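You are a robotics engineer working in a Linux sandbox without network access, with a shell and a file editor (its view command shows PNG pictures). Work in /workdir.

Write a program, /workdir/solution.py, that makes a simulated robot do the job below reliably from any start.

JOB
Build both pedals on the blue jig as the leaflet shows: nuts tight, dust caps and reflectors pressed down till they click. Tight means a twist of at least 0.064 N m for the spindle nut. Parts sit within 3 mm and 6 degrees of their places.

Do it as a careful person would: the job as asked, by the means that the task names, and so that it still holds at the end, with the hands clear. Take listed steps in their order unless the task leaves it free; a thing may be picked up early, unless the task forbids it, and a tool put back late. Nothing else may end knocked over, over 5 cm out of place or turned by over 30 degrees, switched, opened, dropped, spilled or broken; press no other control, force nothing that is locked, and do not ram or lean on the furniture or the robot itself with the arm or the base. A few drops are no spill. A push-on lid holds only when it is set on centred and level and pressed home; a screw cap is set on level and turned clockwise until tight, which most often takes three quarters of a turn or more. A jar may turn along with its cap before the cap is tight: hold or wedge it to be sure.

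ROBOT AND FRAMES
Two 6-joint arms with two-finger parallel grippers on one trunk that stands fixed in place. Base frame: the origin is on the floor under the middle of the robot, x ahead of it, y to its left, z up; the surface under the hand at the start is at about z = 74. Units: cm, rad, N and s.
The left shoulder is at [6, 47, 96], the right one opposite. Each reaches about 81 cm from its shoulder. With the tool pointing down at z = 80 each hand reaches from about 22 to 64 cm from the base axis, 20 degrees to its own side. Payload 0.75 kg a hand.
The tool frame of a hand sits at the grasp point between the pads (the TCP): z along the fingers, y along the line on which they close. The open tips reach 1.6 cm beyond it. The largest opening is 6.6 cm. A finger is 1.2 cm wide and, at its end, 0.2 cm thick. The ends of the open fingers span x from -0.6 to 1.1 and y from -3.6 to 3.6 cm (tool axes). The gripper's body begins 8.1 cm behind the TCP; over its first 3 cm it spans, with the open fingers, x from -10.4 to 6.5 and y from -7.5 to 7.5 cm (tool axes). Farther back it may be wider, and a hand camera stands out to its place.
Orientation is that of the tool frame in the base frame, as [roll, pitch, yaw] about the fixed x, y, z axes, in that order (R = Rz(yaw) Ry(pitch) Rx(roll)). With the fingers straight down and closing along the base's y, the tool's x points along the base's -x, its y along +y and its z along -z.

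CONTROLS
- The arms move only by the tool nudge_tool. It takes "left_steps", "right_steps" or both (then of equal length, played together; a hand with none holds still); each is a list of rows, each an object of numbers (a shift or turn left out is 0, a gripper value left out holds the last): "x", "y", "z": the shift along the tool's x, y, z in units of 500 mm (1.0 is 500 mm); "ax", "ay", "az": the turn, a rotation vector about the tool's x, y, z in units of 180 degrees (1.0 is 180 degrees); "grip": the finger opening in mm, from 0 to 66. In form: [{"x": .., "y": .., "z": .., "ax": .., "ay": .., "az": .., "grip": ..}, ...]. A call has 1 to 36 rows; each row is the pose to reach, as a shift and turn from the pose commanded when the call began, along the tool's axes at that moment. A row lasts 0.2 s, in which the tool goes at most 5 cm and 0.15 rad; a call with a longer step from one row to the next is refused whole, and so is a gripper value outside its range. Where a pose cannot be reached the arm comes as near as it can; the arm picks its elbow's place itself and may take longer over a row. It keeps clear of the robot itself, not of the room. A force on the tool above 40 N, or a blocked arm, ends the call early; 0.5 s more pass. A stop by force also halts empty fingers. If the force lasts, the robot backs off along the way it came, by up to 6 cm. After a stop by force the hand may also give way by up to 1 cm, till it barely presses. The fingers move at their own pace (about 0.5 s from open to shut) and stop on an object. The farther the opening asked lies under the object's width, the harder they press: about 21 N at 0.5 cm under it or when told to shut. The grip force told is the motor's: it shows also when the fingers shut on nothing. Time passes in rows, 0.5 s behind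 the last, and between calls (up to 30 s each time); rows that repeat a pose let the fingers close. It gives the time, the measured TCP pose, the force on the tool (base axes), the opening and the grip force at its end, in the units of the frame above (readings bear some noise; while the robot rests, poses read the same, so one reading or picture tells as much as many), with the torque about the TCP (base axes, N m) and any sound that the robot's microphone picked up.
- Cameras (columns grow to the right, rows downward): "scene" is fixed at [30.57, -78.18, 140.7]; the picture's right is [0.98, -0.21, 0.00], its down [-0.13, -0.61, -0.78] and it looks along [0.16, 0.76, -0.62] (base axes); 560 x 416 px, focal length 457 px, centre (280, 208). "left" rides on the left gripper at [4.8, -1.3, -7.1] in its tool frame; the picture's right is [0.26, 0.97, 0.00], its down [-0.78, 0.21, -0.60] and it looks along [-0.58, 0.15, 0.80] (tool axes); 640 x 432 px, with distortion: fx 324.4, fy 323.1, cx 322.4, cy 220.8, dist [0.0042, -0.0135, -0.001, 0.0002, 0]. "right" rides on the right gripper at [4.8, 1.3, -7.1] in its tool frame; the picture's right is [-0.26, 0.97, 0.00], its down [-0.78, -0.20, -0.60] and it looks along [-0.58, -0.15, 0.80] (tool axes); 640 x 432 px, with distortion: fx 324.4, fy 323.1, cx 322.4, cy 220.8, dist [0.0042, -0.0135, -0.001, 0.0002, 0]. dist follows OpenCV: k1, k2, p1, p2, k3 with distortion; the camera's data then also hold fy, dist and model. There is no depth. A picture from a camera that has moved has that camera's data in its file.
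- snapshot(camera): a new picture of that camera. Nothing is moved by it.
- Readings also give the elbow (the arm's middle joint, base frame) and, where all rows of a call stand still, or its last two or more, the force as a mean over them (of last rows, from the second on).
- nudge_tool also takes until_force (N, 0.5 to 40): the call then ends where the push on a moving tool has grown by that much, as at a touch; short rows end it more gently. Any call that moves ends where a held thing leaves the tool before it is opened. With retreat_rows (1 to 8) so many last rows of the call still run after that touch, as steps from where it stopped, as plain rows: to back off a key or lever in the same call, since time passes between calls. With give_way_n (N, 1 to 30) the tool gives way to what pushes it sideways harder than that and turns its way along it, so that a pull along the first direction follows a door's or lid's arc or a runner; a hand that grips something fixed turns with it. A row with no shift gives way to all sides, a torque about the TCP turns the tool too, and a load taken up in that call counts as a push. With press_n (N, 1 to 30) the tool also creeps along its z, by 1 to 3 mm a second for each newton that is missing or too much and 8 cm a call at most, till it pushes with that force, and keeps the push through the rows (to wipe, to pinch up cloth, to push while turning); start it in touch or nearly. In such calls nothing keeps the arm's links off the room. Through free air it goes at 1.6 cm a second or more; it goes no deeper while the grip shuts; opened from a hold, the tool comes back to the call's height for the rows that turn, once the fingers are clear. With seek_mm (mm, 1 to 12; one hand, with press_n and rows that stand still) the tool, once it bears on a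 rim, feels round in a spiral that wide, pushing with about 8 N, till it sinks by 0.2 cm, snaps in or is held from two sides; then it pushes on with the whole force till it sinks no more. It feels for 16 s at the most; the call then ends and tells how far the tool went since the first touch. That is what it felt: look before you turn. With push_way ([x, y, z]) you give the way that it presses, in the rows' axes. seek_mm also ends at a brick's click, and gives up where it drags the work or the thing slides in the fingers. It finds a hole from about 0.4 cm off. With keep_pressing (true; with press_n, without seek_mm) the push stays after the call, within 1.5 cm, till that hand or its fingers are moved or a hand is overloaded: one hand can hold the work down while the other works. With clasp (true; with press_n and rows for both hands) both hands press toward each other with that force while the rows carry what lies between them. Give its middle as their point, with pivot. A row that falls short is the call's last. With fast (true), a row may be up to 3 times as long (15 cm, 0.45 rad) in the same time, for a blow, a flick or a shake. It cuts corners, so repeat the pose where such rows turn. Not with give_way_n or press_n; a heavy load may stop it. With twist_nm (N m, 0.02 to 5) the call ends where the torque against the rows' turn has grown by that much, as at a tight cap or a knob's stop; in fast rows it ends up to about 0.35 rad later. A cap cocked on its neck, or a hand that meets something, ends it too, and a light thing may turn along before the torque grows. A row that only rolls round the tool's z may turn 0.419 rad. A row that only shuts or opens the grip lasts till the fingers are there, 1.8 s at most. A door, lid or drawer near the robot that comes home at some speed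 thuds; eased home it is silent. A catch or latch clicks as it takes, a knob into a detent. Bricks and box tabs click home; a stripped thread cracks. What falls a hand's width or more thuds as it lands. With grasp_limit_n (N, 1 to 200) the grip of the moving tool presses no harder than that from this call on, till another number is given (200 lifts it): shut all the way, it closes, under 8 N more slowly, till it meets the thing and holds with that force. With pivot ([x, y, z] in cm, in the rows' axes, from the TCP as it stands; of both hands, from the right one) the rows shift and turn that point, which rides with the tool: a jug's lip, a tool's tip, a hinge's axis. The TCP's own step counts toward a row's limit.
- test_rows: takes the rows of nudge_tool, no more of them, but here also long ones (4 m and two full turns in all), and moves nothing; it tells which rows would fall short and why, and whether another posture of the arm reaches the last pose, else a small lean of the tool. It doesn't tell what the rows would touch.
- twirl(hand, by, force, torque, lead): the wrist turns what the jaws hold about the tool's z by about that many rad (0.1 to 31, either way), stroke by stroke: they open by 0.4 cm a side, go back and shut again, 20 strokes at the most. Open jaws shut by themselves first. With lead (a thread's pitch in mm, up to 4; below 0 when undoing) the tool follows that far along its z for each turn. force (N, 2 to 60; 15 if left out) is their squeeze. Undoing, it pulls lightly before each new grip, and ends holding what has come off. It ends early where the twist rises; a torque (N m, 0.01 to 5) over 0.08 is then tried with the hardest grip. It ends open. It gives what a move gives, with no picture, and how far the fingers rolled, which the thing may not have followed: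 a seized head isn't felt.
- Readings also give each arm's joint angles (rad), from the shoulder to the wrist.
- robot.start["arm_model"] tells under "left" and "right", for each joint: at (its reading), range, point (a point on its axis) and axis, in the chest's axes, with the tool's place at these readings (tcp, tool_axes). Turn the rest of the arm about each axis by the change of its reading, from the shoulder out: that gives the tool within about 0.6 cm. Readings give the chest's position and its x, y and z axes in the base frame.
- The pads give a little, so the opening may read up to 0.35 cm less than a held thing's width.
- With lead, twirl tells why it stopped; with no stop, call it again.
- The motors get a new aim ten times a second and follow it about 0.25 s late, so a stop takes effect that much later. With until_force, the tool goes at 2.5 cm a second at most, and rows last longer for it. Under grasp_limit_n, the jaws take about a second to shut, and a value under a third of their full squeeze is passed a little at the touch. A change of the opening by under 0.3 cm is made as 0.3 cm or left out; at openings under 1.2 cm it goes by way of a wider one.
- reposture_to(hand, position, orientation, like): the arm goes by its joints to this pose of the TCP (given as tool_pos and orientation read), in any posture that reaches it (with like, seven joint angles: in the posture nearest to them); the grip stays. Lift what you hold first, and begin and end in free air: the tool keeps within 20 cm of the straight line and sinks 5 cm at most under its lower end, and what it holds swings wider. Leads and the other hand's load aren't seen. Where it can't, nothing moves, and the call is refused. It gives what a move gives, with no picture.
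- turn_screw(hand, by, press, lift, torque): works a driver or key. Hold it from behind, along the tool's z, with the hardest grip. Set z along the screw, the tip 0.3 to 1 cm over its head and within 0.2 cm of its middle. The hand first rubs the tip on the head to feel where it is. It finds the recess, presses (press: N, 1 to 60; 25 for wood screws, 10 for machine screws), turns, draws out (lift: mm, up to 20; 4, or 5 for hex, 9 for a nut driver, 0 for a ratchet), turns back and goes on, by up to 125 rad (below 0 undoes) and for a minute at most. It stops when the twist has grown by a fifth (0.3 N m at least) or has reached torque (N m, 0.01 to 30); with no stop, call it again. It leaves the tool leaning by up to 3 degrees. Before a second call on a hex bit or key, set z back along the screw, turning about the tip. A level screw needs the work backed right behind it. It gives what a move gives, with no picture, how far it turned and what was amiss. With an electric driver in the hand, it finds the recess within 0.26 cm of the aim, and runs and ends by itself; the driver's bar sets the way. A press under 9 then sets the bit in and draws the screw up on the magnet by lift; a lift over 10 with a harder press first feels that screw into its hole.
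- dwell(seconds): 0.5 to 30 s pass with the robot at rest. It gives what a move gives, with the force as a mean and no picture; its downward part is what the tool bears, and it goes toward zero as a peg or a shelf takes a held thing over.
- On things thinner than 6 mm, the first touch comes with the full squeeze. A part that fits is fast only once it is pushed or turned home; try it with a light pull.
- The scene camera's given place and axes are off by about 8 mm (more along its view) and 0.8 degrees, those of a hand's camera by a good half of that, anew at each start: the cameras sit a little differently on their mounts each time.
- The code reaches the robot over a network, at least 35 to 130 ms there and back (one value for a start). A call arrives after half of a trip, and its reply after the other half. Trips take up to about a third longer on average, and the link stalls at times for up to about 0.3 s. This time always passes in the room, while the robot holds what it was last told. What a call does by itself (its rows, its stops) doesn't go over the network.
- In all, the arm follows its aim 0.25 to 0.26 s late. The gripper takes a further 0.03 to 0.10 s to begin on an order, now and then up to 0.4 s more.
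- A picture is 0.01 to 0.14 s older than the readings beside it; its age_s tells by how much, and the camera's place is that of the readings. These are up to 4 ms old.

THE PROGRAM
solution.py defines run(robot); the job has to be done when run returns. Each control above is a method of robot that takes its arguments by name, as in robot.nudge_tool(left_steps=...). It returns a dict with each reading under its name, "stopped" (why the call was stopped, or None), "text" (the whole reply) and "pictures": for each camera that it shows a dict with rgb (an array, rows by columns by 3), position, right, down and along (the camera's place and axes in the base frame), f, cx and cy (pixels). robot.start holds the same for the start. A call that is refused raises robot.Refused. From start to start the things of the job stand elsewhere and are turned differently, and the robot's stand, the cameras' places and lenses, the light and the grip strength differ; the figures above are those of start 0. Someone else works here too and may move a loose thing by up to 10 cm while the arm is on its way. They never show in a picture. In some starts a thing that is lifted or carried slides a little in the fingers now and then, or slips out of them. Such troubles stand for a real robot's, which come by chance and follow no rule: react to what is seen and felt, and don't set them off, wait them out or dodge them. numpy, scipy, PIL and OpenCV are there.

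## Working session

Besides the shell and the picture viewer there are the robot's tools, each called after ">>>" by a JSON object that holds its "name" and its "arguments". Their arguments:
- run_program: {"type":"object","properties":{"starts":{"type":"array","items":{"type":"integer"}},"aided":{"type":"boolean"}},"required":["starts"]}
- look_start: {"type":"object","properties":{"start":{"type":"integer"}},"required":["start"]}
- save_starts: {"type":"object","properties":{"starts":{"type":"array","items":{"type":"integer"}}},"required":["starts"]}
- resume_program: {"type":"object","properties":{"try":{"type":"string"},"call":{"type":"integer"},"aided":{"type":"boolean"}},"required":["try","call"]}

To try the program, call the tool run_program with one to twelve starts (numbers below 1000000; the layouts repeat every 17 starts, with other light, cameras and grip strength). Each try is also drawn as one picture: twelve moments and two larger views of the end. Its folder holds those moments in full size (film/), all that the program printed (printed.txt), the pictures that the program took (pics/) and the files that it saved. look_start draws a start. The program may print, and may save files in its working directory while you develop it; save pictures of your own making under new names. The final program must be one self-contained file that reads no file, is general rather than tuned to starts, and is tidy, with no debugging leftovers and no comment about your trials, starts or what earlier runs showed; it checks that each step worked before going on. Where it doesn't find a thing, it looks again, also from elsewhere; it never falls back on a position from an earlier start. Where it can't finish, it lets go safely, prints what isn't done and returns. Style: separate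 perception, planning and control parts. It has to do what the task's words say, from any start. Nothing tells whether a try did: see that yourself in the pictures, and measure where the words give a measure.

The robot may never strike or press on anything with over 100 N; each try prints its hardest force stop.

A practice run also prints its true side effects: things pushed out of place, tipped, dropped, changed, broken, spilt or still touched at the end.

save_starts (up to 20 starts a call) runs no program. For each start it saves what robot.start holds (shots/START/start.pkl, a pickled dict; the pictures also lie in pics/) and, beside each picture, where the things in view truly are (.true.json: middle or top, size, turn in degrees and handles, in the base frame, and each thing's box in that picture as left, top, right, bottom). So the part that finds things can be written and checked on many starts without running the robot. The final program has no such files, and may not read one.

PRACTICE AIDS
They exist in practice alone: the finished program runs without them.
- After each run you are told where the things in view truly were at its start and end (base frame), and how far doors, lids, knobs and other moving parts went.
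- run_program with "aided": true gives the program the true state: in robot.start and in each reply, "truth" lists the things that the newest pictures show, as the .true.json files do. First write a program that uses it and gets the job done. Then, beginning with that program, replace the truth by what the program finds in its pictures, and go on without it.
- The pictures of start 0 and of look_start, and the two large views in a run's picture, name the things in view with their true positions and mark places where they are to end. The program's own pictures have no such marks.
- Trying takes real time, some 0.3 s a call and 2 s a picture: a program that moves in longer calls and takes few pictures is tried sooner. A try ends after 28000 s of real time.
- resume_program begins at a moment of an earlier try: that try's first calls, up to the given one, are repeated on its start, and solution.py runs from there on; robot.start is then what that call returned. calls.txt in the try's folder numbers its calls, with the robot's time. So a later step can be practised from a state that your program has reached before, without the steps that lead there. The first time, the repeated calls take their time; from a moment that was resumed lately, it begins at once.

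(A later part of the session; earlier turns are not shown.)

```bash
cd /workdir; cat src/p7_plan.py
```

```text
# ======================================================================================
# Planning: how parts are held and where they go
# ======================================================================================

def tool_axes(azimuth, lean):
    """Fingers that lean from straight down toward an azimuth. The camera rides below them and sees
    the work from the side; with a lean under zero it rides above them and sees the work from the top."""
    return rz(azimuth + math.pi * (lean < 0)) @ ry(math.pi - lean)


PAD = np.array([(x, 0, FINGER_TIP - back) for back in np.arange(0, 3, 0.04)
                for x in np.arange(-0.17 - 0.35 * back, 0.83 + 0.11 * back, 0.04)])


def pad_point(axes, depth):
    """The middle of the pads at a depth over their lowest corner, in the tool's frame."""
    heights = PAD @ axes[2]
    return PAD[np.abs(heights - heights.min() - depth) < 0.04].mean(0)


def pad_pose(point, axes, depth):
    return pose(point - axes @ pad_point(axes, depth), axes)


# The tool's pose on a part, the point held, the turn that the closing fingers give the part, and the ways
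# in which the hand may come: from 0, along the fingers, to 1, straight down.
Grasp = collections.namedtuple('Grasp', 'tool point width opening skew cost ways')


def grasps(point, width, opening, depth, leans, azimuths=(0,), skews=(0,), about=EZ, cost=0.0):
    """Grasps of a point from many ways, in degrees; with no depth, by the very ends of the fingers.
    They are skewed about z for a part that stands, and about x for one that lies."""
    result = []
    for lean, sign, azimuth, skew in itertools.product(leans, (1, -1), azimuths, skews):
        vector = rz(azimuth * DEG) @ about * skew * DEG
        axes = turn(vector) @ tool_axes(azimuth * DEG, sign * lean * DEG)
        pad = pad_point(axes * np.sign(90 - lean), depth) if depth else np.array([0.3, 0, 1.2])
        result.append(Grasp(pose(point - axes @ pad, axes), np.array(point, float), width, opening, vector,
                            cost + (skew / 14) ** 2, (0, 0.5, 1) if depth else (0,)))
    return result


# The grasps with a cost are for parts that stand awkwardly or have fallen over.
LEANS, SKEWS = (26, 33, 40, 47, 54), (0, 10, -10, 20, -20)
GRASPS = {
    'spindle': (grasps((0, 0, 4.2), 1.12, 3.0, 1.15, (35, 42, 49, 55), range(0, 180, 10))
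                + grasps((0, 0, 4.2), 1.12, 2.6, None, range(45, 136, 15), range(0, 180, 20), cost=3)
                + grasps((0, 0, 7.5), 0.9, 2.2, None, range(45, 136, 15), range(0, 180, 20), cost=5)
                + grasps((0, 0, 4.6), 1.1, 4.0, None, (45, 60, 120, 135), range(0, 180, 20), (25, -25, 45, -45), EX, cost=5)),
    'seal': grasps((0, 0, 0.15), 2.1, 3.4, 0.55, LEANS),
    'inner bearing': grasps((0, 0, 0.25), 2.14, 3.4, 0.65, LEANS),
    'outer bearing': grasps((0, 0, 0.25), 1.62, 3.0, 0.5, LEANS),
    'washer': grasps((0, 0, 0.1), 1.6, 3.0, 0.45, LEANS),
    'nut': (grasps((0, 0, 0.3), 1.3, 2.8, 0.5, LEANS, (30,), SKEWS)
            + grasps((0, 0, 0.3), 1.4, 2.8, None, (40, 50, 60, 75, 90, 110), cost=8)),
    'cap': (grasps((0, 0, 1.1), 2.58, 4.0, 0.7, (*LEANS, 61, 68, 126, 133, 140))
            + grasps((0, 0, 1.5), 2.58, 3.8, 0.5, range(38, 54, 2), (0, 5), cost=2)),
    'reflector': (grasps((0, 0, 3.2), 0.42, 2.4, 0.6, (24, 30, 36, 42, 48), (90,))
                  + grasps((0, 0, 3.2), 1.28, 3.6, None, (35, 45, 60, 90, 120, 135, 145), (0,), (0, 25, -25, 45, -45), EX, cost=12)),
    'body': (grasps((0, 0, 8.0), 2.04, 4.5, 1.1, (12, *LEANS, 61), skews=SKEWS)
             + grasps((2.6, 0, 7.9), 1.98, 4.5, 0.9, (*LEANS, 61), (0, 180), SKEWS, cost=2)
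             + grasps((0, 0, 8.65), 2.06, 3.4, 0.22, (40, 47, 54, 61, 68), range(40, 150, 10), cost=4)
             + grasps((0, 0, 5.7), 1.82, 3.2, None, (58, 64, 70), (90,), cost=7)
             + grasps((0, 0, 2.9), 1.82, 3.2, None, (90, 110, 122), (90,), cost=9)
             + grasps((0, 0, 0.2), 2.56, 3.8, None, (112, 125, 140), (70, 90, 110), cost=9)
             + grasps((2.6, 0, 1.1), 1.98, 4.0, None, (125, 135, 145), (0, 180), (0, 15, -15), cost=5)
             + grasps((-3.7, 0, 4.5), 1.98, 4.8, None, (45, 60, 90, 120, 135), (0,), (0, 25, -25), EX, cost=9))}
GRIP_LIMITS = {'seal': 8, 'cap': 22}

# The heights of a part's foot where it meets what takes it, where it is surely in, where it is let go
# and where it then rests; how far off centre it may be; the lean that shows the work best, and the
# cost of leaning the other way.
Fit = collections.namedtuple('Fit', 'entry deep release seat snug lean other_way')
FITS = {
    'spindle': Fit(1.9, 0.45, 0.05, 0.0, 0.3, 35, 4),
    'seal': Fit(SPINDLE_LENGTH, 4.0, 2.9, 2.35, 0.4, 33, 4),
    'inner bearing': Fit(SPINDLE_LENGTH, 4.2, 3.15, 2.65, 0.4, 33, 4),
    'body': Fit(SPINDLE_LENGTH, 2.98, 2.7, 2.65, 0.4, 36, 1),
    'outer bearing': Fit(SPINDLE_LENGTH, 12.3, 11.85, 10.97, 0.15, -33, 12),
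    'washer': Fit(SPINDLE_LENGTH, 12.3, 11.95, 11.45, 0.15, -33, 12),
    'nut': Fit(SPINDLE_LENGTH, 12.75, 11.9, 12.45, 0.1, -33, 12),
    'cap': Fit(SPINDLE_LENGTH, 11.36, 10.9, 11.25, 0.1, -33, 3),
    'reflector': Fit(FRAME_TOP, 6.6, 6.0, 2.6, 0.35, 33, 30)}

# The parts that click: the height of their foot once they have, and the hardest push to give them.
Snap = collections.namedtuple('Snap', 'home force')
SNAPS = {'cap': Snap(11.1, 56), 'reflector': Snap(2.4, 40)}


class Place:
    """Where a part of a kind belongs on a pedal; reflectors have one at each end of the body."""

    def __init__(self, pedal, kind, part, end=0):
        self.pedal, self.kind, self.part, self.end, self.fit = pedal, kind, part, end, FITS[kind]
        self.yaws = np.arange(0, {'body': 180, 'nut': 60}.get(kind, 1), 10) * DEG
        self.clicked, self.wrench, self.done = False, None, False

    def __str__(self):
        return f"the {'left' if self.pedal.side > 0 else 'right'} pedal's {self.kind}"

    @property
    def base(self):
        return self.pedal.body if self.end else self.pedal.sway

    @property
    def outward(self):
        """The way in which a reflector's channel is open; nothing for other places."""
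        return self.end * self.base.pose[:3, 0]

    def local(self, height, yaw=0.0):
        return pose((self.end * CHANNEL_X, 0, height), rz(yaw))

    def pose(self, height, yaw=0.0):
        return self.base.pose @ self.local(height, yaw)

    def yaw_of(self, part_pose):
        return math.atan2(*(inverse(self.base.pose) @ part_pose)[1::-1, 0])

    def take(self, yaw):
        """From now on the part is expected at rest in this place."""
        doubt = spread(0.01, [0.1, 0.1, 0]) if self.kind == 'spindle' else spread([0.03, 0.03, 0.06], [0.4, 0.4, 3])
        self.part.reset(self.base, self.local(SNAPS[self.kind].home if self.clicked else self.fit.seat, yaw), doubt)
        self.part.state = 'built'


# ======================================================================================
# Planning: reach, room and ways
# ======================================================================================

def gripper_points(side):
    """Points on the gripper's bar, housing and cameras, in the tool's frame."""
    def prism(half, corners):
        return np.array([(x, y, z) for y in (-half, half) for x, z in corners], float), 'black'

    return Shape([box((-3.2, 2.9), 7.6, (-11.1, -8.1), 'black'), box(3, 4, (-23, -11.1), 'black'),
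                  prism(2.3, ((-10.5, -9.4), (-6.4, -11.3), (-11.7, -12), (-7.6, -13.9))),
                  prism(2, ((-7, -11.5), (-7.6, -13.9), (-2.5, -11.5), (-2.5, -15))),
                  box((3.9, 6.5), (-1.3 * side - 1.2, -1.3 * side + 1.2), (-9.3, -6.7), 'black')]).surface(1.1)


GRIPPER = {side: gripper_points(side) for side in (1, -1)}
FINGER = finger_shape(1).surface(0.7)
STAND_FRONT, STAND_TOP = 18.0, 85.0
STAND_OFF = 7.0
LIFT = 2.6
RUN_UP = 14 * DEG


@functools.cache
def load_points(kind):
    return SHAPES[kind].surface(0.9)


def raised(tools, height):
    """One pose or many, moved up."""
    result = np.array(tools)
    result[..., 2, 3] += height
    return result


def backed(tools, way):
    """One pose of the tool or many, drawn back along the fingers."""
    return tools @ pose(-way * EZ)


def approach(tool, way, share):
    """The pose that lies a share of the stand-off before a grasp, on one of its ways."""
    return shifted(tool, share * (STAND_OFF - 2 * way) * unit(way * EZ - (1 - way) * tool[:3, 2]))


def push_pose(body_pose, angle, way, end, axes):
    """The tool's pose at which shut fingertips touch one end of a body that has turned by an angle, to turn it on one way."""
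    frame = body_pose @ pose(axes=rz(angle))
    ahead = frame[:3, 1] * end * way
    tips = np.vstack([(PAD + np.outer(0.18 + 0.43 * (FINGER_TIP - PAD[:, 2]), EY)) * [1, side, 1] for side in (1, -1)]) @ axes.T
    tips = tips[tips[:, 2] < tips[:, 2].min() + 0.65]
    middle = np.array([*tips[:, :2].mean(0), tips[:, 2].min()])
    contact = apply(frame, (4.0 * end, -0.99 * end * way, FRAME_TOP - 0.65))
    return pose(contact - middle - ahead * ((tips - middle) @ ahead).max(), axes)


def blend(start, end, share):
    """The pose that lies a share of the way from start to end."""
    rotation = turn(share * turn_vector(end[:3, :3] @ start[:3, :3].T)) @ start[:3, :3]
    return pose(start[:3, 3] + share * (end[:3, 3] - start[:3, 3]), rotation)


def steps_between(start, end, shift, angle):
    """How many steps of a shift and an angle at most lie between two poses, as a fraction."""
    far = np.linalg.norm(end[:3, 3] - start[:3, 3]) / shift
    return max(far, np.linalg.norm(turn_vector(end[:3, :3] @ start[:3, :3].T)) / angle)


def misgiving(tool, failures):
    """The cost of a pose of the tool for being like some at which it has failed."""
    return sum(6 / (1 + steps_between(tool, failed, 1.0, 0.2) ** 4) for failed in failures)


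def straight(hand, start, end, step):
    """Joint readings along the straight way of the true tool from one pose to another."""
    count = max(1, math.ceil(steps_between(start, end, step, step * 0.045)))
    return [hand.kinematics.confine(hand.joints_for(blend(start, end, (k + 1) / count))) for k in range(count)]


def paced(hand, corners, step):
    """Joint readings through others, with even steps of the tool that start and end gently."""
    fine = np.vstack([np.linspace(a, b, math.ceil(np.abs(b - a).max() / 0.06) + 2)[:-1]
                      for a, b in zip(corners, corners[1:])] + [corners[-1]])
    tools = [hand.tool_at(q) for q in fine]
    way = np.cumsum([0] + [steps_between(a, b, step, 0.135) + 1e-9 for a, b in zip(tools, tools[1:])])
    count = math.ceil(way[-1]) + 1
    steps = np.minimum(1, np.minimum(np.arange(count) + 1, count - np.arange(count)) / 2)
    marks = np.cumsum(steps) * way[-1] / steps.sum()
    return list(np.column_stack([np.interp(marks, way, column) for column in fine.T]))


# The first leg of a part's way: who takes it how, where it goes, and whether that is its place.
Leg = collections.namedtuple('Leg', 'cost hand grasp target final')


class Planner:
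    """Weighs poses by how easily an arm reaches them and how much room they leave."""

    REGRASP = 9.0

    def __init__(self, scene):
        self.scene = scene

    @staticmethod
    def strain(hand, runs):
        """The cost of holding each run of tool poses (poses by runs): a stretched arm or straight wrist is unsteady."""
        q = hand.joints_for(np.asarray(runs))
        cost = (0.89 / np.maximum(q[..., 2], 0.1)) ** 5 + (0.25 / np.maximum(q[..., 4], 0.01)) ** 2
        cost += np.sum((np.maximum(np.abs(q[..., 3:]) - [1.4, 1.75, 2.5], 0) / [0.7, 0.2, 0.35]) ** 2, axis=-1)
        cost += (np.maximum(q[..., 1] - 1.16, 0) / 0.03) ** 2
        smooth = np.abs(np.diff(q, axis=0)).max(axis=(0, -1), initial=0) < 1.4
        return np.where(hand.kinematics.allows(q).all(0) & smooth, (cost.max(0) + cost[0]) / 2, np.inf)

    @staticmethod
    def _points(hand, tool, gap, load):
        """Points on the gripper with the forearm, and on the fingers with their load."""
        elbow, wrist = hand.kinematics.forward(hand.joints_for(tool))[1][2:4] + hand.shoulder
        forearm = np.linspace(wrist, elbow, 12)[:, None] + 4.5 * np.vstack([np.eye(3), -np.eye(3)])
        tips = [(FINGER + gap / 2 * EY) * [1, side, 1] for side in (1, -1)]
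        tips += [apply(load.local, load_points(load.name))] if load else []
        return np.vstack([apply(tool, GRIPPER[hand.side]), *forearm]), apply(tool, np.vstack(tips))

    def room(self, hand, tool, gap, load=None, skip=()):
        """How far the gripper, and how far the fingers with their load, stay from everything else."""
        bulk, tips = self._points(hand, tool, gap, load)
        points = np.vstack([bulk, tips])
        free = np.concatenate([bulk[:, 2], tips[:, 2] + 0.5]) - self.scene.floor
        free = np.minimum(free, np.maximum(points[:, 0] - STAND_FRONT, points[:, 2] - STAND_TOP))
        for thing in self.scene.things:
            if thing not in skip and thing.parent is not hand.tool:
                local = apply(inverse(thing.pose), points)
                near = np.linalg.norm(local - thing.shape.middle, axis=1) < thing.shape.radius + 3
                if near.any():
                    free[near] = np.minimum(free[near], thing.shape.distance(local[near]))
        return free[:len(bulk)].min(), free[len(bulk):].min()

    def crowding(self, hand, tools, gap, skip=()):
        """The cost of the least room at some poses."""
        cost = 0.0
        for tool in tools:
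            bulk, tips = self.room(hand, tool, gap, skip=skip)
            if bulk < 0.3 or tips < -0.1:
                return np.inf
            cost = max(cost, (max(1.6 - bulk, 0) / 0.5) ** 2 + (max(0.5 - tips, 0) / 0.3) ** 2)
        return cost

    def choose(self, runs, costs, gap, hands=None, skip=()):
        """The cost, hand and index of the best of many runs of tool poses (poses by runs)."""
        hands, runs, best = hands or self.scene.hands, np.asarray(runs), (np.inf, None, None)
        totals = np.array([self.strain(hand, runs) + costs for hand in hands])
        for h, k in zip(*np.unravel_index(np.argsort(totals, axis=None)[:300], totals.shape)):
            if totals[h, k] >= best[0] - 0.2:
                break
            total = totals[h, k] + self.crowding(hands[h], runs[:, k], gap, skip)
            best = (total, hands[h], k) if total < best[0] else best
        if best[1] is None:
            raise Mishap('neither hand gets there')
        return best

    def _aloft(self, hand, tool, height, gap, load):
        """A pose raised until nothing hangs under a height, and drawn in and righted as far as the arm needs."""
        tool = raised(tool, max(0, height - np.vstack(self._points(hand, tool, gap, load))[:, 2].min()))
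        wrist = tool[:3, 3] - Kinematics.HAND * tool[:3, 2] - hand.shoulder
        excess = np.hypot(*wrist[:2]) - math.sqrt(max(58.8 ** 2 - wrist[2] ** 2, 400))
        return hand.tool_at(hand.kinematics.confine(hand.joints_for(shifted(tool, -max(excess, 0) * unit(wrist * [1, 1, 0])))))

    def route(self, hand, target, gap, load=None):
        """Joint readings on the lowest way to a pose that keeps well clear of everything."""
        start, best = hand.tool.pose, (-np.inf, None)
        ends = [(end[:3, 3], min(self.room(hand, end, gap, load)) - 0.3) for end in (start, target)]
        for height in (0, 80, 85, 91, 94, 98, 102):
            first, last = (self._aloft(hand, end, height, gap, load) if height else end for end in (start, target))
            rise = [hand.joints, *straight(hand, start, first, 2)]
            drop = [hand.joints_for(last), *straight(hand, last, target, 2)]
            legs = ((rise, 3.0), ([rise[-1], drop[0]], 4.2), (drop, 3.0))
            path = [q for corners, step in legs if np.abs(corners[-1] - corners[0]).max() > 0.004
                    for q in paced(hand, corners, step)] or drop[-1:]
            margin, toll = 0.0, 0.015 * max(height - 80, 0)
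            for tool in map(hand.tool_at, path):
                need = min(2.2, *(room + 0.25 * np.linalg.norm(tool[:3, 3] - at) for at, room in ends))
                margin = min(margin, min(self.room(hand, tool, gap, load)) - need)
                if margin - toll < best[0]:
                    break
            best = max(best, (margin - toll, path), key=lambda pair: pair[0])
            if margin == 0:
                break
        if best[0] < -1.9:
            raise Mishap('no free way leads there')
        return best[1]

    def vantage(self, point, distance, sight=-EZ, hands=None):
        """A hand and a pose from which its camera sees a point, about along a line of sight."""
        options = []
        for hand in hands or self.scene.hands:
            axes = [tool_axes(azimuth * DEG, lean * DEG) for azimuth in range(-120, 121, 12) for lean in range(-59, 45, 8)]
            cameras = np.array([pose(axes=one) for one in axes]) @ hand.mount
            tools = np.array([pose(point - distance * camera[:3, 2] - camera[:3, 3], one) for camera, one in zip(cameras, axes)])
            costs = 30 * (1 - cameras[:, :3, 2] @ unit(sight)) + 0.3 * np.abs(hand.joints_for(tools) - hand.joints).max(1)
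            with contextlib.suppress(Mishap):
                cost, _, k = self.choose([tools], costs, 6.6, [hand])
                options.append((cost, hand, tools[k]))
        if not options:
            raise Mishap('neither hand gets a view there')
        return min(options, key=lambda option: option[0])[1:]

    def fingertips(self, part, point, depth, gap, turns=(0,), costs=lambda azimuth: 0):
        """The cost, hand and tool's axes for working on a part at a point with the pads, while the tool makes some turns."""
        attitudes = [(azimuth * DEG, lean * DEG) for azimuth in range(-110, 111, 5) for lean in (-44, -36, -28, 22, 30, 37, 44, 51)]
        runs = [[pad_pose(point, tool_axes(azimuth + by, lean), depth) for azimuth, lean in attitudes] for by in turns]
        totals = [((lean - 30 * DEG * np.sign(lean)) / 0.3) ** 2 + 4 * (lean < 0) + costs(azimuth) + misgiving(tool, part.failures)
                  for (azimuth, lean), tool in zip(attitudes, runs[0])]
        cost, hand, k = self.choose([*runs, backed(np.array(runs[0]), 4)], totals, gap, skip=[part])
        return cost, hand, tool_axes(*attitudes[k])

    def pressing(self, place):
        """The cost, hand and tool's axes for pressing a part home. On a reflector the fingers lean along its width."""
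        part = place.part
        width = math.atan2(part.pose[1, 1], part.pose[0, 1])
        return self.fingertips(part, part.top + 0.4 * EZ, 0.02, 0,
                               costs=lambda azimuth: abs(place.end) * (wrap(azimuth - width, math.pi) / 0.4) ** 2)

    def sweep(self, body, by):
        """A hand, an end of the body and the tool's axes for pushing the body round by an angle."""
        options = [(end, tool_axes(azimuth * DEG, lean * DEG)) for end in (1, -1) for azimuth in range(-105, 106, 15)
                   for lean in (-38, -25, 15, 30, 43)]
        angles = np.linspace(-RUN_UP * np.sign(by), by, 4)
        runs = np.array([[push_pose(body.pose, angle, np.sign(by), *option) for option in options] for angle in angles])
        riding = [thing for thing in self.scene.things if body in (thing, thing.parent)]
        _, hand, k = self.choose([raised(runs[0], 3), *runs], 0, 0, skip=riding)
        return hand, *options[k]

    def _rests(self, part):
        """Poses in which a part may be set down on clear spots of the table. A body that has fallen over
        may be laid down, and a spindle keeps the side up that is up now."""
        ways = RESTS[part.name] + (LANDINGS['body'][:2] if part.name == 'body' and part.axis[2] < 0.5 else [])
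        if part.name == 'spindle':
            ways = [axes @ rz(math.atan2(part.pose[2, 1], -part.pose[2, 0])) for axes in ways]
        grid = np.array([(x, y, TABLE + 0.3) for x in np.arange(29.0, 52) for y in np.arange(-54.0, 55)])
        reach = max(part.shape.radius, 2.0) + 2.5
        for thing in self.scene.things:
            if thing is not part:
                grid = grid[thing.shape.distance(apply(inverse(thing.pose), grid), reach) >= reach]
        spots = {tuple(grid[np.argmin(np.linalg.norm(grid[:, :2] - wish, axis=1)), :2])
                 for wish in ((34, 0), (41, 0), (38, 9), (38, -9), (48, 48), (48, -48)) if len(grid)}
        return [resting(part.shape, rz(yaw) @ axes, np.array([*spot, TABLE])) for spot in sorted(spots) for axes in ways
                for yaw in np.arange(0, 360 if abs(axes[2, 2]) < 0.5 else PERIODS.get(part.name, 1), 20) * DEG]

    def parking(self, part):
        """The pose on the table in which a held part is set down most easily; if need be, just as it hangs."""
        rests = self._rests(part)
        low = part.pose[2, 3] - apply(part.pose, part.shape.points)[:, 2].min()
        hanging = [pose((*rest[:2, 3], TABLE + low), part.pose[:3, :3]) for rest in rests[::3]]
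        tools = np.reshape(rests + hanging, (-1, 4, 4)) @ inverse(part.local)
        costs = (np.arccos(np.clip(-tools[:, 2, 2], -1, 1)) / 0.7) ** 4 + 30 * (np.arange(len(tools)) >= len(rests))
        return (rests + hanging)[self.choose([raised(tools, 0.5), raised(tools, LIFT)], costs, part.grasp.opening, [part.holder])[2]]

    def grasp_pose(self, part_pose, grasp, share=0.0):
        """The tool's pose for a grasp, raised where the fingertips would dig into what lies under the part;
        or the pose a share of the stand-off before that."""
        tool = part_pose @ grasp.tool
        level = self.scene.level_at(apply(part_pose, [grasp.point]))[0]
        return approach(raised(tool, max(0, level + 0.06 - apply(tool, PAD)[:, 2].min())), grasp.ways[0], share)

    def plan(self, place, detour=None):
        """The first leg of the best way to bring a part to its place. With a detour the part is set down
        in between; if that is left open, only where it pays. A leg of infinite cost means there is no way."""
        leg = self._search(place, self._rests(place.part) if detour else [], detour)
        if detour is None and leg.cost > self.REGRASP + 5:
            leg = self._search(place, self._rests(place.part), detour)
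        return leg

    def _search(self, place, rests, detour):
        """Finds the cheapest chain of grasps over a part's poses; room is only checked along chains that look best."""
        part, fit, hands = place.part, place.fit, self.scene.hands
        holds = GRASPS[part.name] + ([part.grasp._replace(tool=inverse(part.local))] if part.state == 'held' else [])
        spins = np.array([pose(axes=rz(yaw * DEG)) for yaw in range(0, 360, PERIODS.get(part.name, 10))])
        poses, stops = np.array([part.pose, *rests, *(place.pose(fit.release + 0.4, yaw) for yaw in place.yaws)]), len(rests) + 1
        tools = poses[:, None, None] @ (spins @ np.array([hold.tool for hold in holds])[:, None])
        rises = np.where(np.arange(len(poses)) < stops, LIFT, fit.entry + 0.8 - fit.release)

        tilt, slope = np.arccos(np.clip(-tools[..., 2, 2], -1, 1)) / DEG, np.abs(tools[..., 2, 1])
        attitude = (np.maximum(tilt - 45, 0) / 15) ** 2 + (slope / 0.2) ** 2
        attitude[stops:] = ((tilt[stops:] - abs(fit.lean)) / 14) ** 2 + fit.other_way * (tools[stops:, ..., 2, 0] * fit.lean > 0)
        attitude[stops:] += (part.name == 'body') * np.abs(place.yaws - math.pi / 2)[:, None, None]
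        attitude[stops:] += 40 * (tools[stops:, ..., :3, 2] @ place.outward > 0.3)
        attitude[1:stops] += self.REGRASP
        usable = (tilt < 74) & (slope < 0.45)
        cost = np.full((len(hands), *usable.shape), np.inf)
        some = tools[usable]
        for h, hand in enumerate(hands):
            runs = [backed(some, STAND_OFF), some, raised(some, rises[np.nonzero(usable)[0]])]
            cost[h][usable] = self.strain(hand, runs[1:]) + attitude[usable] + np.minimum(0.1 * self.strain(hand, runs[:2]), 4)
        checked, fitted = np.zeros(cost.shape, bool), {}
        if part.state == 'held':
            cost[:, 0], checked[:, 0] = np.inf, True
            cost[hands.index(part.holder), 0, -1, 0] = 0

        for _ in range(600):
            chain, total = self._cheapest(cost, stops, np.array([hold.cost for hold in holds]), detour)
            fresh = [index for index in chain if not checked[index]]
            if not fresh:
                break
            for h, p, g, s in fresh:
                tool = self.grasp_pose(poses[p] @ spins[s], holds[g]) if p < stops else tools[p, g, s]
                extra, fitted[h, p, g, s] = self._access(hands[h], tool, rises[p], holds[g], p == 0, part)
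                cost[h, p, g, s] += extra
                checked[h, p, g, s] = True
        if fresh or not chain:
            return Leg(np.inf, None, None, None, False)
        (h, _, g, s), (_, p, _, t) = chain[:2]
        grasp = fitted.get(chain[0], holds[g])
        grasp = grasp._replace(tool=spins[s] @ grasp.tool, point=apply(spins[s], grasp.point), skew=apply(spins[s], grasp.skew))
        return Leg(total, hands[h], grasp, tools[p, g, t] @ inverse(grasp.tool), p >= stops)

    def _access(self, hand, tool, rise, grasp, taking, part):
        """The cost of the room at a grasp, over it and on the best way to it or from it; and the grasp with that way.
        A grasp like one that has failed costs more. Where things stand close beside a loose part, the fingers open less."""
        toll, opening = 0.0, grasp.opening
        if taking and part.parent is None:
            toll, opening = min((extra + (max(0.6 - self.room(hand, raised(tool, 0.55), gap, skip=[part])[1], 0) / 0.15) ** 2, gap)
                                for extra, gap in ((0, opening), (1.5, grasp.width + 0.9 + 3 * np.linalg.norm(grasp.skew))))
        toll += taking * misgiving(tool, part.failures)
        gap, best = opening - 0.4 * (not taking), (np.inf, 0)
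        least = self.crowding(hand, [tool, raised(tool, rise / 2), raised(tool, rise)], gap, [part])
        for way in grasp.ways if taking else (0,):
            run = [approach(tool, way, share) for share in (0.5, 1)]
            if least + 2 * way < best[0] and hand.reaches(run[1]):
                best = min(best, (max(least, self.crowding(hand, run, gap, [part])) + 2 * way, way))
        return best[0] + toll, grasp._replace(opening=opening, ways=best[1:])

    @staticmethod
    def _cheapest(cost, stops, grasp_costs, detour):
        """The indices (hand, pose, grasp, spin) of takes and puts from the first pose to a pose beyond stops, and their cost."""
        def onward(end=None):
            return (least + value[:, None])[:, 1:end].min(1, initial=np.inf) + grasp_costs

        least, value = cost.min(3), np.where(np.arange(cost.shape[1]) < stops, np.inf, 0)
        for _ in range(2 * (stops > 1)):
            value[:stops] = (least[:, :stops] + onward()[:, None]).min(axis=(0, 2))
        end = stops if detour else None
        total, chain, p = (least[:, 0] + onward(end)).min(), [], 0
        while p < stops and np.isfinite(total) and len(chain) < 8:
            h, g = np.unravel_index(np.argmin(least[:, p] + onward(end)), least[:, p].shape)
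            following = 1 + np.argmin((least[h, :, g] + value)[1:end])
            chain += [(h, at, g, np.argmin(cost[h, at, g])) for at in (p, following)]
            p, end = following, None
        return chain, total
```

```bash
cd /workdir
cat dev/rf.py; sed -n 1479,1600p runs/050_start154/log.txt | cut -c1-170
```

```text
import sys, glob, re
for run in sorted(sum((glob.glob(f'/workdir/runs/{a}_start*') for a in sys.argv[1:]), [])):
    try: L = open(run + '/log.txt').read().splitlines()
    except OSError: continue
    on = False; plan = ''; cur = None; out = []
    for l in L:
        m = re.match(r'#(\d+) (.*)', l)
        if not m: continue
        t = m[2]
        if t.startswith('== BUILD'): on = 'refl' in t; cur = None
        if not on: continue
        if t.startswith('plan'): plan = re.sub(r' +', ' ', t)
        if t.startswith('INSERT'):
            g = re.match(r'plan (\S+) (\w)\w+ \w+ pt \[(.*?)\].*-> az (\S+) lean (\S+) at \[ ?(\S+) (\S+)', plan)
            cur = [m[1], 'edge' if '5.6' in g[3] else 'face', g[2], 'c' + g[1], 'az' + g[4], 'l' + g[5], f'({g[6]},{g[7]})']; out.append(cur)
        if cur is None: continue
        if t.startswith(' sunk'): cur.append(t.split()[2][:3])
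        if t.startswith('PRESS'): cur.append('P' + t[6])
        if t.startswith('MISHAP'): cur.append('!')
        if t.startswith('heard'): cur.append('*')
    for c in out: print(run[-3:], ' '.join(c)[:120])
#1358 == BUILD the right pedal's reflector t=2032 cpu=511
#1358 plan 3.3 right final pt [0.  0.  3.2] skew 0 way 0 az -4 lean 42 at [ 54.4 -38.6  79.7] -> az 6 lean 42 at [53.5 -1.1 88.5]
#1358 INSPECT right
#1360   look right tray 0.96/252
#1360   track reflector 0.86/55 reflector free [ 54.8 -38.6  78.5] tilt 0 yaw 86
#1360 plan 3.4 right final pt [0.  0.  3.2] skew 0 way 0 az -4 lean 42 at [ 54.3 -38.5  79.7] -> az 6 lean 42 at [53.5 -1.1 88.5]
#1360 PICK right
#1362   look right tray 0.97/229
#1362   track reflector 0.85/94 reflector free [ 54.8 -38.7  78.5] tilt 1 yaw 81
#1364   look right tray 0.98/273
#1364   track reflector 0.89/118 reflector free [ 54.7 -38.6  78.5] tilt 1 yaw 87
#1367   settled [-0.47 -0.41  1.59] F [-1.9 -0.6  1.2]
#1368   look right tray 0.97/229
#1368   track reflector 0.78/81 reflector free [ 54.6 -38.6  78.5] tilt 1 yaw 87
#1374   settled [ 0.76 -0.4   0.84] F [ 1.5  0.8 -1.6]
#1375   grip 0 gap 0.37 N 32.6 Fz -0.1 tz 0.03
#1377   track reflector 0.84/86 (array([2.95, 0.03, 3.4 ]), array([ -92.93, -108.34,   37.39]))
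#1377   look right tray 0.98/321
#1377 plan 1.5 right final pt [0.  0.  3.2] skew 0 way 0 az -1 lean 42 at [ 54.2 -38.4  82.4] -> az 5 lean 45 at [53.5 -1.2 88.8]
#1377 INSERT right
#1379   track reflector 0.80/81 (array([2.91, 0.09, 3.55]), array([-101.15, -101.29,   41.88]))
#1379   track body 0.86/277 body built [54.4 -5.4 82.2] tilt 0 yaw -84
#1379   look right jig 0.85/236 tray 0.83/15
#1381   track reflector 0.77/82 (array([2.92, 0.09, 3.54]), array([-101.13, -101.35,   41.79]))
#1381   look right jig 0.86/702 tray 0.88/25
#1383   track reflector 0.82/83 (array([2.92, 0.09, 3.53]), array([-101.01, -101.26,   41.92]))
#1383   track body 0.88/437 body built [54.3 -5.4 82.2] tilt 0 yaw -83
#1383   look right jig 0.85/381 tray 0.90/28
#1383  feel [-0.2  -0.92] h 8.87 up -0.00 F [-5.  -6.5  0.5]
#1384  sunk to 8.62 F [-2.9 -2.9  5.8]
#1385   track reflector 0.82/81 (array([2.93, 0.09, 3.53]), array([-100.97, -101.26,   42.01]))
#1385   track body 0.87/474 body built [54.3 -5.2 82.2] tilt 2 yaw -82
#1385   look right jig 0.83/424 tray 0.90/26
#1385  feel [ 0.64 -0.58] h 8.70 up 0.05 F [-2.9 -2.9  5.8]
#1388  sunk to 8.66 F [-0.8  1.3  4.9]
#1389   track reflector 0.78/81 (array([2.94, 0.1 , 3.52]), array([-100.86, -101.24,   42.21]))
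#1389   track body 0.86/480 body built [54.3 -5.3 82.2] tilt 1 yaw -82
#1389   look right jig 0.82/426 tray 0.86/19
#1389  feel [-0.34  1.95] h 8.70 up 0.03 F [-0.8  1.3  4.9]
#1392  sunk to 8.59 F [0.3 0.9 4.3]
#1393   track reflector 0.82/80 (array([2.93, 0.1 , 3.52]), array([-100.77, -101.15,   42.32]))
#1393   track body 0.90/468 body built [54.3 -5.2 82.2] tilt 2 yaw -82
#1393   look right jig 0.80/469 tray 0.87/22
#1393  feel [-0.4  -0.26] h 8.71 up 0.04 F [0.3 0.9 4.3]
#1395  sunk to 8.67 F [0.9 3.4 3.8]
#1396   track reflector 0.82/81 (array([2.94, 0.1 , 3.51]), array([-100.59, -101.02,   42.59]))
#1396   track body 0.84/469 body built [54.3 -5.4 82.2] tilt 1 yaw -82
#1396   look right jig 0.83/437 tray 0.89/25
#1396  feel [-0.19  0.24] h 8.70 up 0.02 F [0.9 3.4 3.8]
#1398  sunk to 8.68 F [-2.3 -0.8  3.7]
#1399   track reflector 0.80/80 (array([2.94, 0.1 , 3.5 ]), array([-100.49, -100.97,   42.75]))
#1399   track body 0.84/455 body built [54.3 -5.4 82.2] tilt 1 yaw -82
#1399   look right jig 0.83/433 tray 0.87/21
#1399  feel [0.77 0.34] h 8.71 up 0.02 F [-2.3 -0.8  3.7]
#1402  sunk to 8.61 F [-3.4 -4.1  4.6]
#1403   track reflector 0.82/82 (array([2.94, 0.1 , 3.49]), array([-100.41, -100.91,   42.86]))
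#1403   track body 0.91/470 body built [54.2 -5.2 82.2] tilt 2 yaw -81
#1403   look right jig 0.80/449 tray 0.87/20
#1403  feel [ 0.66 -0.35] h 8.70 up 0.04 F [-3.4 -4.1  4.6]
#1406  sunk to 8.60 F [0.5 0.8 4.6]
#1407   track reflector 0.83/82 (array([2.94, 0.11, 3.48]), array([-100.18, -100.69,   43.19]))
#1407   track body 0.87/498 body built [54.3 -5.2 82.2] tilt 2 yaw -81
#1407   look right jig 0.78/538 tray 0.93/39
#1407  feel [-3.07 -0.92] h 8.70 up 0.02 F [0.5 0.8 4.6]
#1410  sunk to 8.61 F [0.4 2.1 4.1]
#1411   track reflector 0.79/81 (array([2.94, 0.11, 3.48]), array([-100.26, -100.82,   43.11]))
#1411   track body 0.84/449 body built [54.3 -5.2 82.2] tilt 2 yaw -80
#1411   look right jig 0.82/449 tray 0.77/11
#1411  feel [ 3.68 -0.25] h 8.75 up 0.02 F [0.4 2.1 4.1]
#1415  sunk to 8.52 F [-1.3 -0.1  6.6]
#1416   track reflector 0.78/82 (array([2.95, 0.11, 3.47]), array([-100.  , -100.59,   43.4 ]))
#1416   track body 0.91/492 body built [54.3 -5.1 82.2] tilt 3 yaw -80
#1416   look right jig 0.78/560 tray 0.84/16
#1416  feel [-0.51  0.6 ] h 8.71 up 0.03 F [-1.3 -0.1  6.6]
#1418  sunk to 8.70 F [-2.1 -1.6  3.9]
#1419   track reflector 0.82/82 (array([2.95, 0.11, 3.46]), array([ -99.86, -100.5 ,   43.66]))
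#1419   track body 0.82/456 body built [54.3 -5.4 82.1] tilt 1 yaw -79
#1419   look right jig 0.77/535 tray 0.91/31
#1419  feel [-1.22 -0.04] h 8.75 up -0.00 F [-2.1 -1.6  3.9]
#1423  sunk to 8.59 F [0.9 3.1 6.1]
#1424   track reflector 0.77/80 (array([2.96, 0.11, 3.45]), array([ -99.64, -100.33,   43.93]))
#1424   track body 0.91/488 body built [54.4 -5.2 82.2] tilt 2 yaw -79
#1424   look right jig 0.76/574 tray 0.74/9
#1424  feel [-1.39  0.91] h 8.71 up 0.02 F [0.9 3.1 6.1]
#1426  sunk to 8.65 F [2.2 3.4 4. ]
#1427   track reflector 0.81/83 (array([2.96, 0.12, 3.44]), array([ -99.52, -100.26,   44.1 ]))
#1427   track body 0.88/456 body built [54.3 -5.3 82.2] tilt 2 yaw -80
#1427   look right jig 0.78/546 tray 0.83/15
#1427  feel [ 0.16 -0.13] h 8.75 up 0.01 F [2.2 3.4 4. ]
#1431  sunk to 8.62 F [-1.2 -0.4  3.7]
#1432   track reflector 0.79/81 (array([2.96, 0.12, 3.43]), array([ -99.4 , -100.12,   44.24]))
#1432   track body 0.91/472 body built [54.4 -5.2 82.2] tilt 2 yaw -79
#1432   look right jig 0.79/560 tray 0.87/24
#1432  feel [-1.02 -0.29] h 8.73 up 0.01 F [-1.2 -0.4  3.7]
#1434  sunk to 8.72 F [-2.  -1.4  4.4]
#1435   track reflector 0.79/82 (array([2.96, 0.12, 3.42]), array([-99.24, -99.99,  44.42]))
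#1435   track body 0.91/440 body built [54.2 -5.4 82.1] tilt 1 yaw -79
#1435   look right jig 0.78/541 tray 0.73/10
#1435  feel [1.42 0.98] h 8.78 up -0.00 F [-2.  -1.4  4.4]
#1438  sunk to 8.66 F [0.8 2.4 6.3]
#1439   track reflector 0.79/82 (array([2.96, 0.12, 3.42]), array([-99.12, -99.9 ,  44.6 ]))
#1439   track body 0.82/462 body built [54.4 -5.3 82.2] tilt 2 yaw -78
#1439   look right jig 0.77/571 tray 0.85/17
#1439  feel [-0.33  0.2 ] h 8.73 up 0.02 F [0.8 2.4 6.3]
#1443  sunk to 8.51 F [-0.4  0.8  7.7]
#1444   track reflector 0.68/80 (array([2.96, 0.12, 3.41]), array([-98.97, -99.81,  44.84]))
#1444   track body 0.93/492 body built [54.3 -5.1 82.2] tilt 3 yaw -77
#1444   look right jig 0.73/649 tray 0.88/22
#1444  feel [-1.97 -0.48] h 8.72 up 0.04 F [-0.4  0.8  7.7]
#1446  sunk to 8.73 F [1.7 3.1 3.6]
#1447   track reflector 0.68/81 (array([2.96, 0.13, 3.4 ]), array([-98.86, -99.76,  45.01]))
#1447   track body 0.87/438 body built [54.3 -5.4 82.2] tilt 1 yaw -80
#1447   look right jig 0.77/582
#1447  feel [-1.12  0.13] h 8.77 up -0.00 F [1.7 3.1 3.6]
#1450  sunk to 8.75 F [1.1 2.8 4.4]
#1451   track reflector 0.79/82 (array([2.95, 0.12, 3.4 ]), array([-98.99, -99.9 ,  44.9 ]))
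#1451   track body 0.89/438 body built [54.3 -5.3 82.2] tilt 2 yaw -80
#1451   look right jig 0.82/472 tray 0.81/15
#1451  feel [ 1.3  -1.38] h 8.84 up 0.00 F [1.1 2.8 4.4]
#1452 MISHAP the reflector does not go in
#1452 PRINT Mishap: the reflector does not go in.
#1452 == BUILD the right pedal's reflector t=2156 cpu=552
```

```bash
cd /workdir; python dev/rf.py 050 | cut -c1-110 | awk '{k=$1 $5 $6 $7 $8 $9; if (k!=last) print; last=k}'; python dev/vs.py 050_start154 2 1 1383 r1383 1399 r1399
```

```text
154 1239 face l c1.4 az-9 l48 (54.5,12.4) 6.1 Pl *
154 1281 face l c0.9 az-7 l38 (53.4,4.) 5.9 Pl *
154 1333 face r c0.5 az3 l29 (54.2,-9.7) 6.1 Pr *
154 1377 face r c1.5 az5 l45 (53.5,-1.2) 8.6 8.6 8.5 8.6 8.6 8.6 8.6 8.6 8.5 8.7 8.5 8.6 8.6 8.7 8.6 8.5 8.7 8
154 1452 face r c1.6 az8 l48 (53.1,-1.3) 8.7 8.7 8.6 8.8 8.7 8.7 8.7 8.7 8.8 8.7 8.7 8.7 8.8 8.8 8.7 8.7 8.8 8
154 1526 face r c1.8 az10 l49 (52.9,-1.4) 8.7 8.8 8.8 8.7 8.7 8.7 8.8 8.8 8.7 8.8 8.8 8.7 8.7 8.7 8.8 8.8 8.8 
154 1606 face r c1.9 az12 l50 (52.7,-1.4) 8.7 8.7 8.9 8.8 8.8 8.9 8.8 8.8 8.8 8.6 8.9 8.8 8.8 8.8 8.8 8.8 8.7 
154 1681 face r c1.9 az13 l50 (52.7,-1.5) 8.7 8.9 8.8 8.8 8.8 8.8 8.8 8.9 8.8 8.9 8.8 8.9 8.9 8.8 8.8 8.8 8.8 
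154 1756 face r c1.8 az18 l50 (52.3,-1.6) 8.8 8.8 8.8 8.7 8.8 8.8 8.7 8.7 8.8 8.9 8.8 8.8 8.8 8.9 8.8 8.8 8.8 
155 1380 face l c0.5 az-49 l28 (50.5,5.3) 6.1 Pl *
155 1426 face l c0.5 az-44 l29 (56.8,11.1) 6.0 Pl *
155 1493 face r c0.6 az41 l29 (56.5,-9.3) 8.4 6.1 Pr *
155 1544 face r c1.5 az46 l23 (50.8,-2.9) 6.1 Pr *
156 1273 face l c0.4 az-15 l36 (54.7,7.5) 8.2 8.2 5.9 Pl *
156 1328 face l c0.9 az-24 l35 (51.9,-0.6) 5.9 Pl *
156 1371 face r c0.6 az-26 l28 (52.,-14.) 8.3 8.4 8.5 8.4 6.0 Pr *
156 1437 face r c1.2 az31 l23 (52.2,-6.5) 8.1 5.9 Pr *
157 1237 face l c1.0 az-34 l24 (56.5,11.2) 8.2 6.1 Pl *
157 1287 face l c1.1 az-40 l23 (51.3,4.4) 8.1 6.0 Pl *
157 1336 face r c0.9 az67 l35 (58.,-8.1) 6.1 Pr *
157 1377 face r c0.5 az68 l29 (50.3,-4.4) 6.0 6.0 6.3 6.2 6.1 6.2 6.1 6.1 6.2 6.1 6.1 6.1 5.7 5.7 5.6 Pr *
158 1376 face l c0.6 az-35 l28 (51.6,4.1) 6.0 Pl *
158 1422 face l c0.4 az-32 l29 (56.3,11.4) 5.9 Pl *
158 1470 face r c0.5 az-19 l35 (52.4,-9.9) 6.0 Pr *
158 1524 face r c0.5 az29 l33 (51.6,-2.4) 5.9 Pr *
159 1514 face l c1.0 az-34 l23 (55.6,11.6) 8.1 6.1 Pl *
159 1564 face l c0.4 az-34 l31 (51.,4.4) 8.2 8.4 8.4 8.4 8.4 8.4 8.5 8.6 8.5 8.6 8.7 8.6 8.7 8.6 8.6 8.4 8.6 8
159 1629 face l c2.0 az-22 l39 (51.6,4.1) 8.5 8.8 8.6 8.6 8.7 8.6 8.7 8.6 8.5 8.7 8.6 8.7 8.6 8.8 8.8 8.7 8.8 
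159 1698 face l c2.4 az-13 l39 (52.3,3.9) 8.5 8.6 8.8 8.8 8.8 8.7 8.8 8.8 8.8 8.8 8.7 8.7 8.7 8.7 8.8 8.8 8.8 
159 1762 face l c2.7 az-8 l39 (52.7,3.8) 8.7 8.7 8.7 8.8 8.7 8.7 8.7 8.8 8.8 8.8 8.6 8.8 8.7 8.8 8.8 8.7 8.7 8
159 1831 face l c3.3 az-1 l39 (53.1,3.7) 8.7 8.8 8.9 8.8 8.7 8.8 8.7 8.7 8.8 8.8 8.7 8.8 8.7 8.7 8.8 8.7 8.7 8
159 1902 face l c3.3 az-2 l39 (53.1,3.7) 8.7 8.6 8.7 8.8 8.8 8.8 8.8 8.9 8.9 8.8 8.9 8.8 8.8 8.8 8.9 8.8 8.7 8
159 1999 face r c1.1 az5 l23 (53.6,-10.) 8.3 6.0 Pr *
159 2056 face r c1.3 az51 l23 (50.2,-3.) 5.9 Pr *
160 1533 face l c0.5 az-42 l29 (51.,4.7) 8.1 5.8 Pl *
160 1585 face l c0.4 az-39 l30 (56.6,11.2) !
160 1817 face r c0.7 az18 l34 (52.4,-1.8) 8.1 6.0 Pr *
160 1898 face r c0.5 az21 l29 (55.3,-10.1) 8.3 6.0 Pr *
161 1311 face l c1.1 az-49 l37 (50.,-4.6) 6.0 !
161 2048 face r c1.1 az39 l20 (55.7,-19.3) 6.1 7.1 6.6 6.3 * !
161 2616 face r c0.3 az25 l30 (51.6,-11.7) 9.0 9.4 9.4 9.9 10. 10. 10. 10. 10. 10. 10. 10. 10. 10. 10. 10. 10.
161 2683 face r c0.3 az25 l30 (51.6,-11.7) 8.9 9.1 9.4 9.3 9.3 9.6 9.9 10. 10. 10. 10. 10. 10. 10. 10. 10. 10.
161 2816 face r c0.3 az25 l30 (51.6,-11.7) 10. 10. 9.9 10. 10. 10. 10. 10. 10. 11. 11. 11. 11. 11. 10. 10. 10.
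161 2897 face r c1.3 az38 l35 (52.2,-11.7) 6.9 6.9 6.9 7.1 6.9 6.7 6.7 6.7 6.8 6.8 6.7 6.7 6.7 * !
162 1401 face l c0.4 az-34 l29 (55.8,11.3) 8.4 6.0 Pl *
162 1454 face l c0.5 az-40 l28 (50.7,4.3) 8.4 8.5 8.5 8.6 8.6 8.7 8.7 8.8 8.7 8.8 8.8 8.8 8.8 8.9 8.8 8.9 9.0 
162 1525 face l c4.1 az-31 l36 (51.1,4.) 4.0 0.6 4.1 4.6 3.2 4.5 3.2 2.2 3.5 3.6 4.6 4.4 4.7 4.2 4.7 4.5 4.5 4
162 1743 face r c0.9 az57 l28 (57.,-8.7) 7.9 8.2 6.0 Pr *
162 1834 face r c1.1 az62 l22 (49.7,-4.2) 8.2 7.9 8.1 8.0 5.9 Pr *
163 1251 face l c1.1 az-56 l35 (57.7,5.8) 6.1 Pl *
163 1296 face l c0.6 az-56 l33 (50.7,0.6) 8.1 8.0 7.9 7.9 6.0 Pl *
163 1358 face r c0.8 az57 l23 (50.6,-8.3) 6.0 Pr *
163 1402 face r c0.6 az54 l27 (57.6,-13.6) 8.4 8.5 8.7 8.7 8.6 8.7 8.7 8.7 8.7 8.6 8.7 8.7 8.6 8.6 8.7 7.2 7.4
164 1228 face l c0.8 az-53 l23 (50.6,10.2) 8.2 5.9 Pl *
164 1278 face l c1.4 az-51 l20 (57.4,15.4) 7.9 7.7 7.3 7.2 6.6 Pl *
164 1347 face r c2.2 az72 l48 (58.,-2.4) 8.5 8.4 8.3 8.5 8.5 8.5 8.5 8.4 8.5 8.5 8.5 8.5 8.5 8.5 8.4 8.5 8.4 6
164 1702 face r c0.6 az79 l35 (49.6,-0.4) 8.6 8.8 8.8 8.8 8.9 9.1 8.9 9.0 9.1 9.0 9.2 8.9 9.0 8.9 9.0 9.0 8.8 
164 1781 face r c2.8 az63 l40 (50.2,1.1) 8.8 8.9 8.8 8.8 8.9 8.9 8.9 8.8 8.9 8.9 8.8 8.8 8.8 8.8 8.8 8.8 8.8 8
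164 1863 face r c2.1 az51 l40 (50.6,1.7) 8.8 8.9 8.9 8.9 8.9 8.8 9.0 8.8 8.7 8.9 8.8 8.9 9.0 8.9 8.9 8.9 8.9 8
164 1943 face r c1.9 az46 l39 (50.9,2.) 8.7 8.8 8.8 8.8 8.8 8.9 8.9 8.8 8.9 8.8 8.8 8.8 8.9 8.8 8.8 8.8 8.8 8.
164 2027 face r c1.9 az39 l40 (51.2,2.3) 8.8 8.8 8.7 8.8 8.8 8.8 8.8 8.8 8.7 8.8 8.9 8.8 8.8 8.8 9.0 8.8 8.8 8
164 2112 face r c1.9 az33 l40 (51.5,2.6) 8.8 8.9 8.8 8.8 8.9 8.8 8.8 8.9 8.9 8.9 8.8 8.8 8.8 8.9 8.8 8.9 8.9 8
165 1264 face l c0.6 az-97 l28 (49.8,8.6) 7.5 7.2 7.1 7.1 7.2 7.1 7.0 7.0 7.0 7.0 6.9 6.8 6.7 * !
165 1511 face l c1.2 az-77 l36 (58.1,8.8) 8.2 6.1 Pl *
165 1566 face r c0.4 az93 l37 (49.6,-6.4) 8.2 5.9 Pr *
165 1622 face r c0.6 az61 l36 (57.3,-8.6) 6.0 Pr *
```

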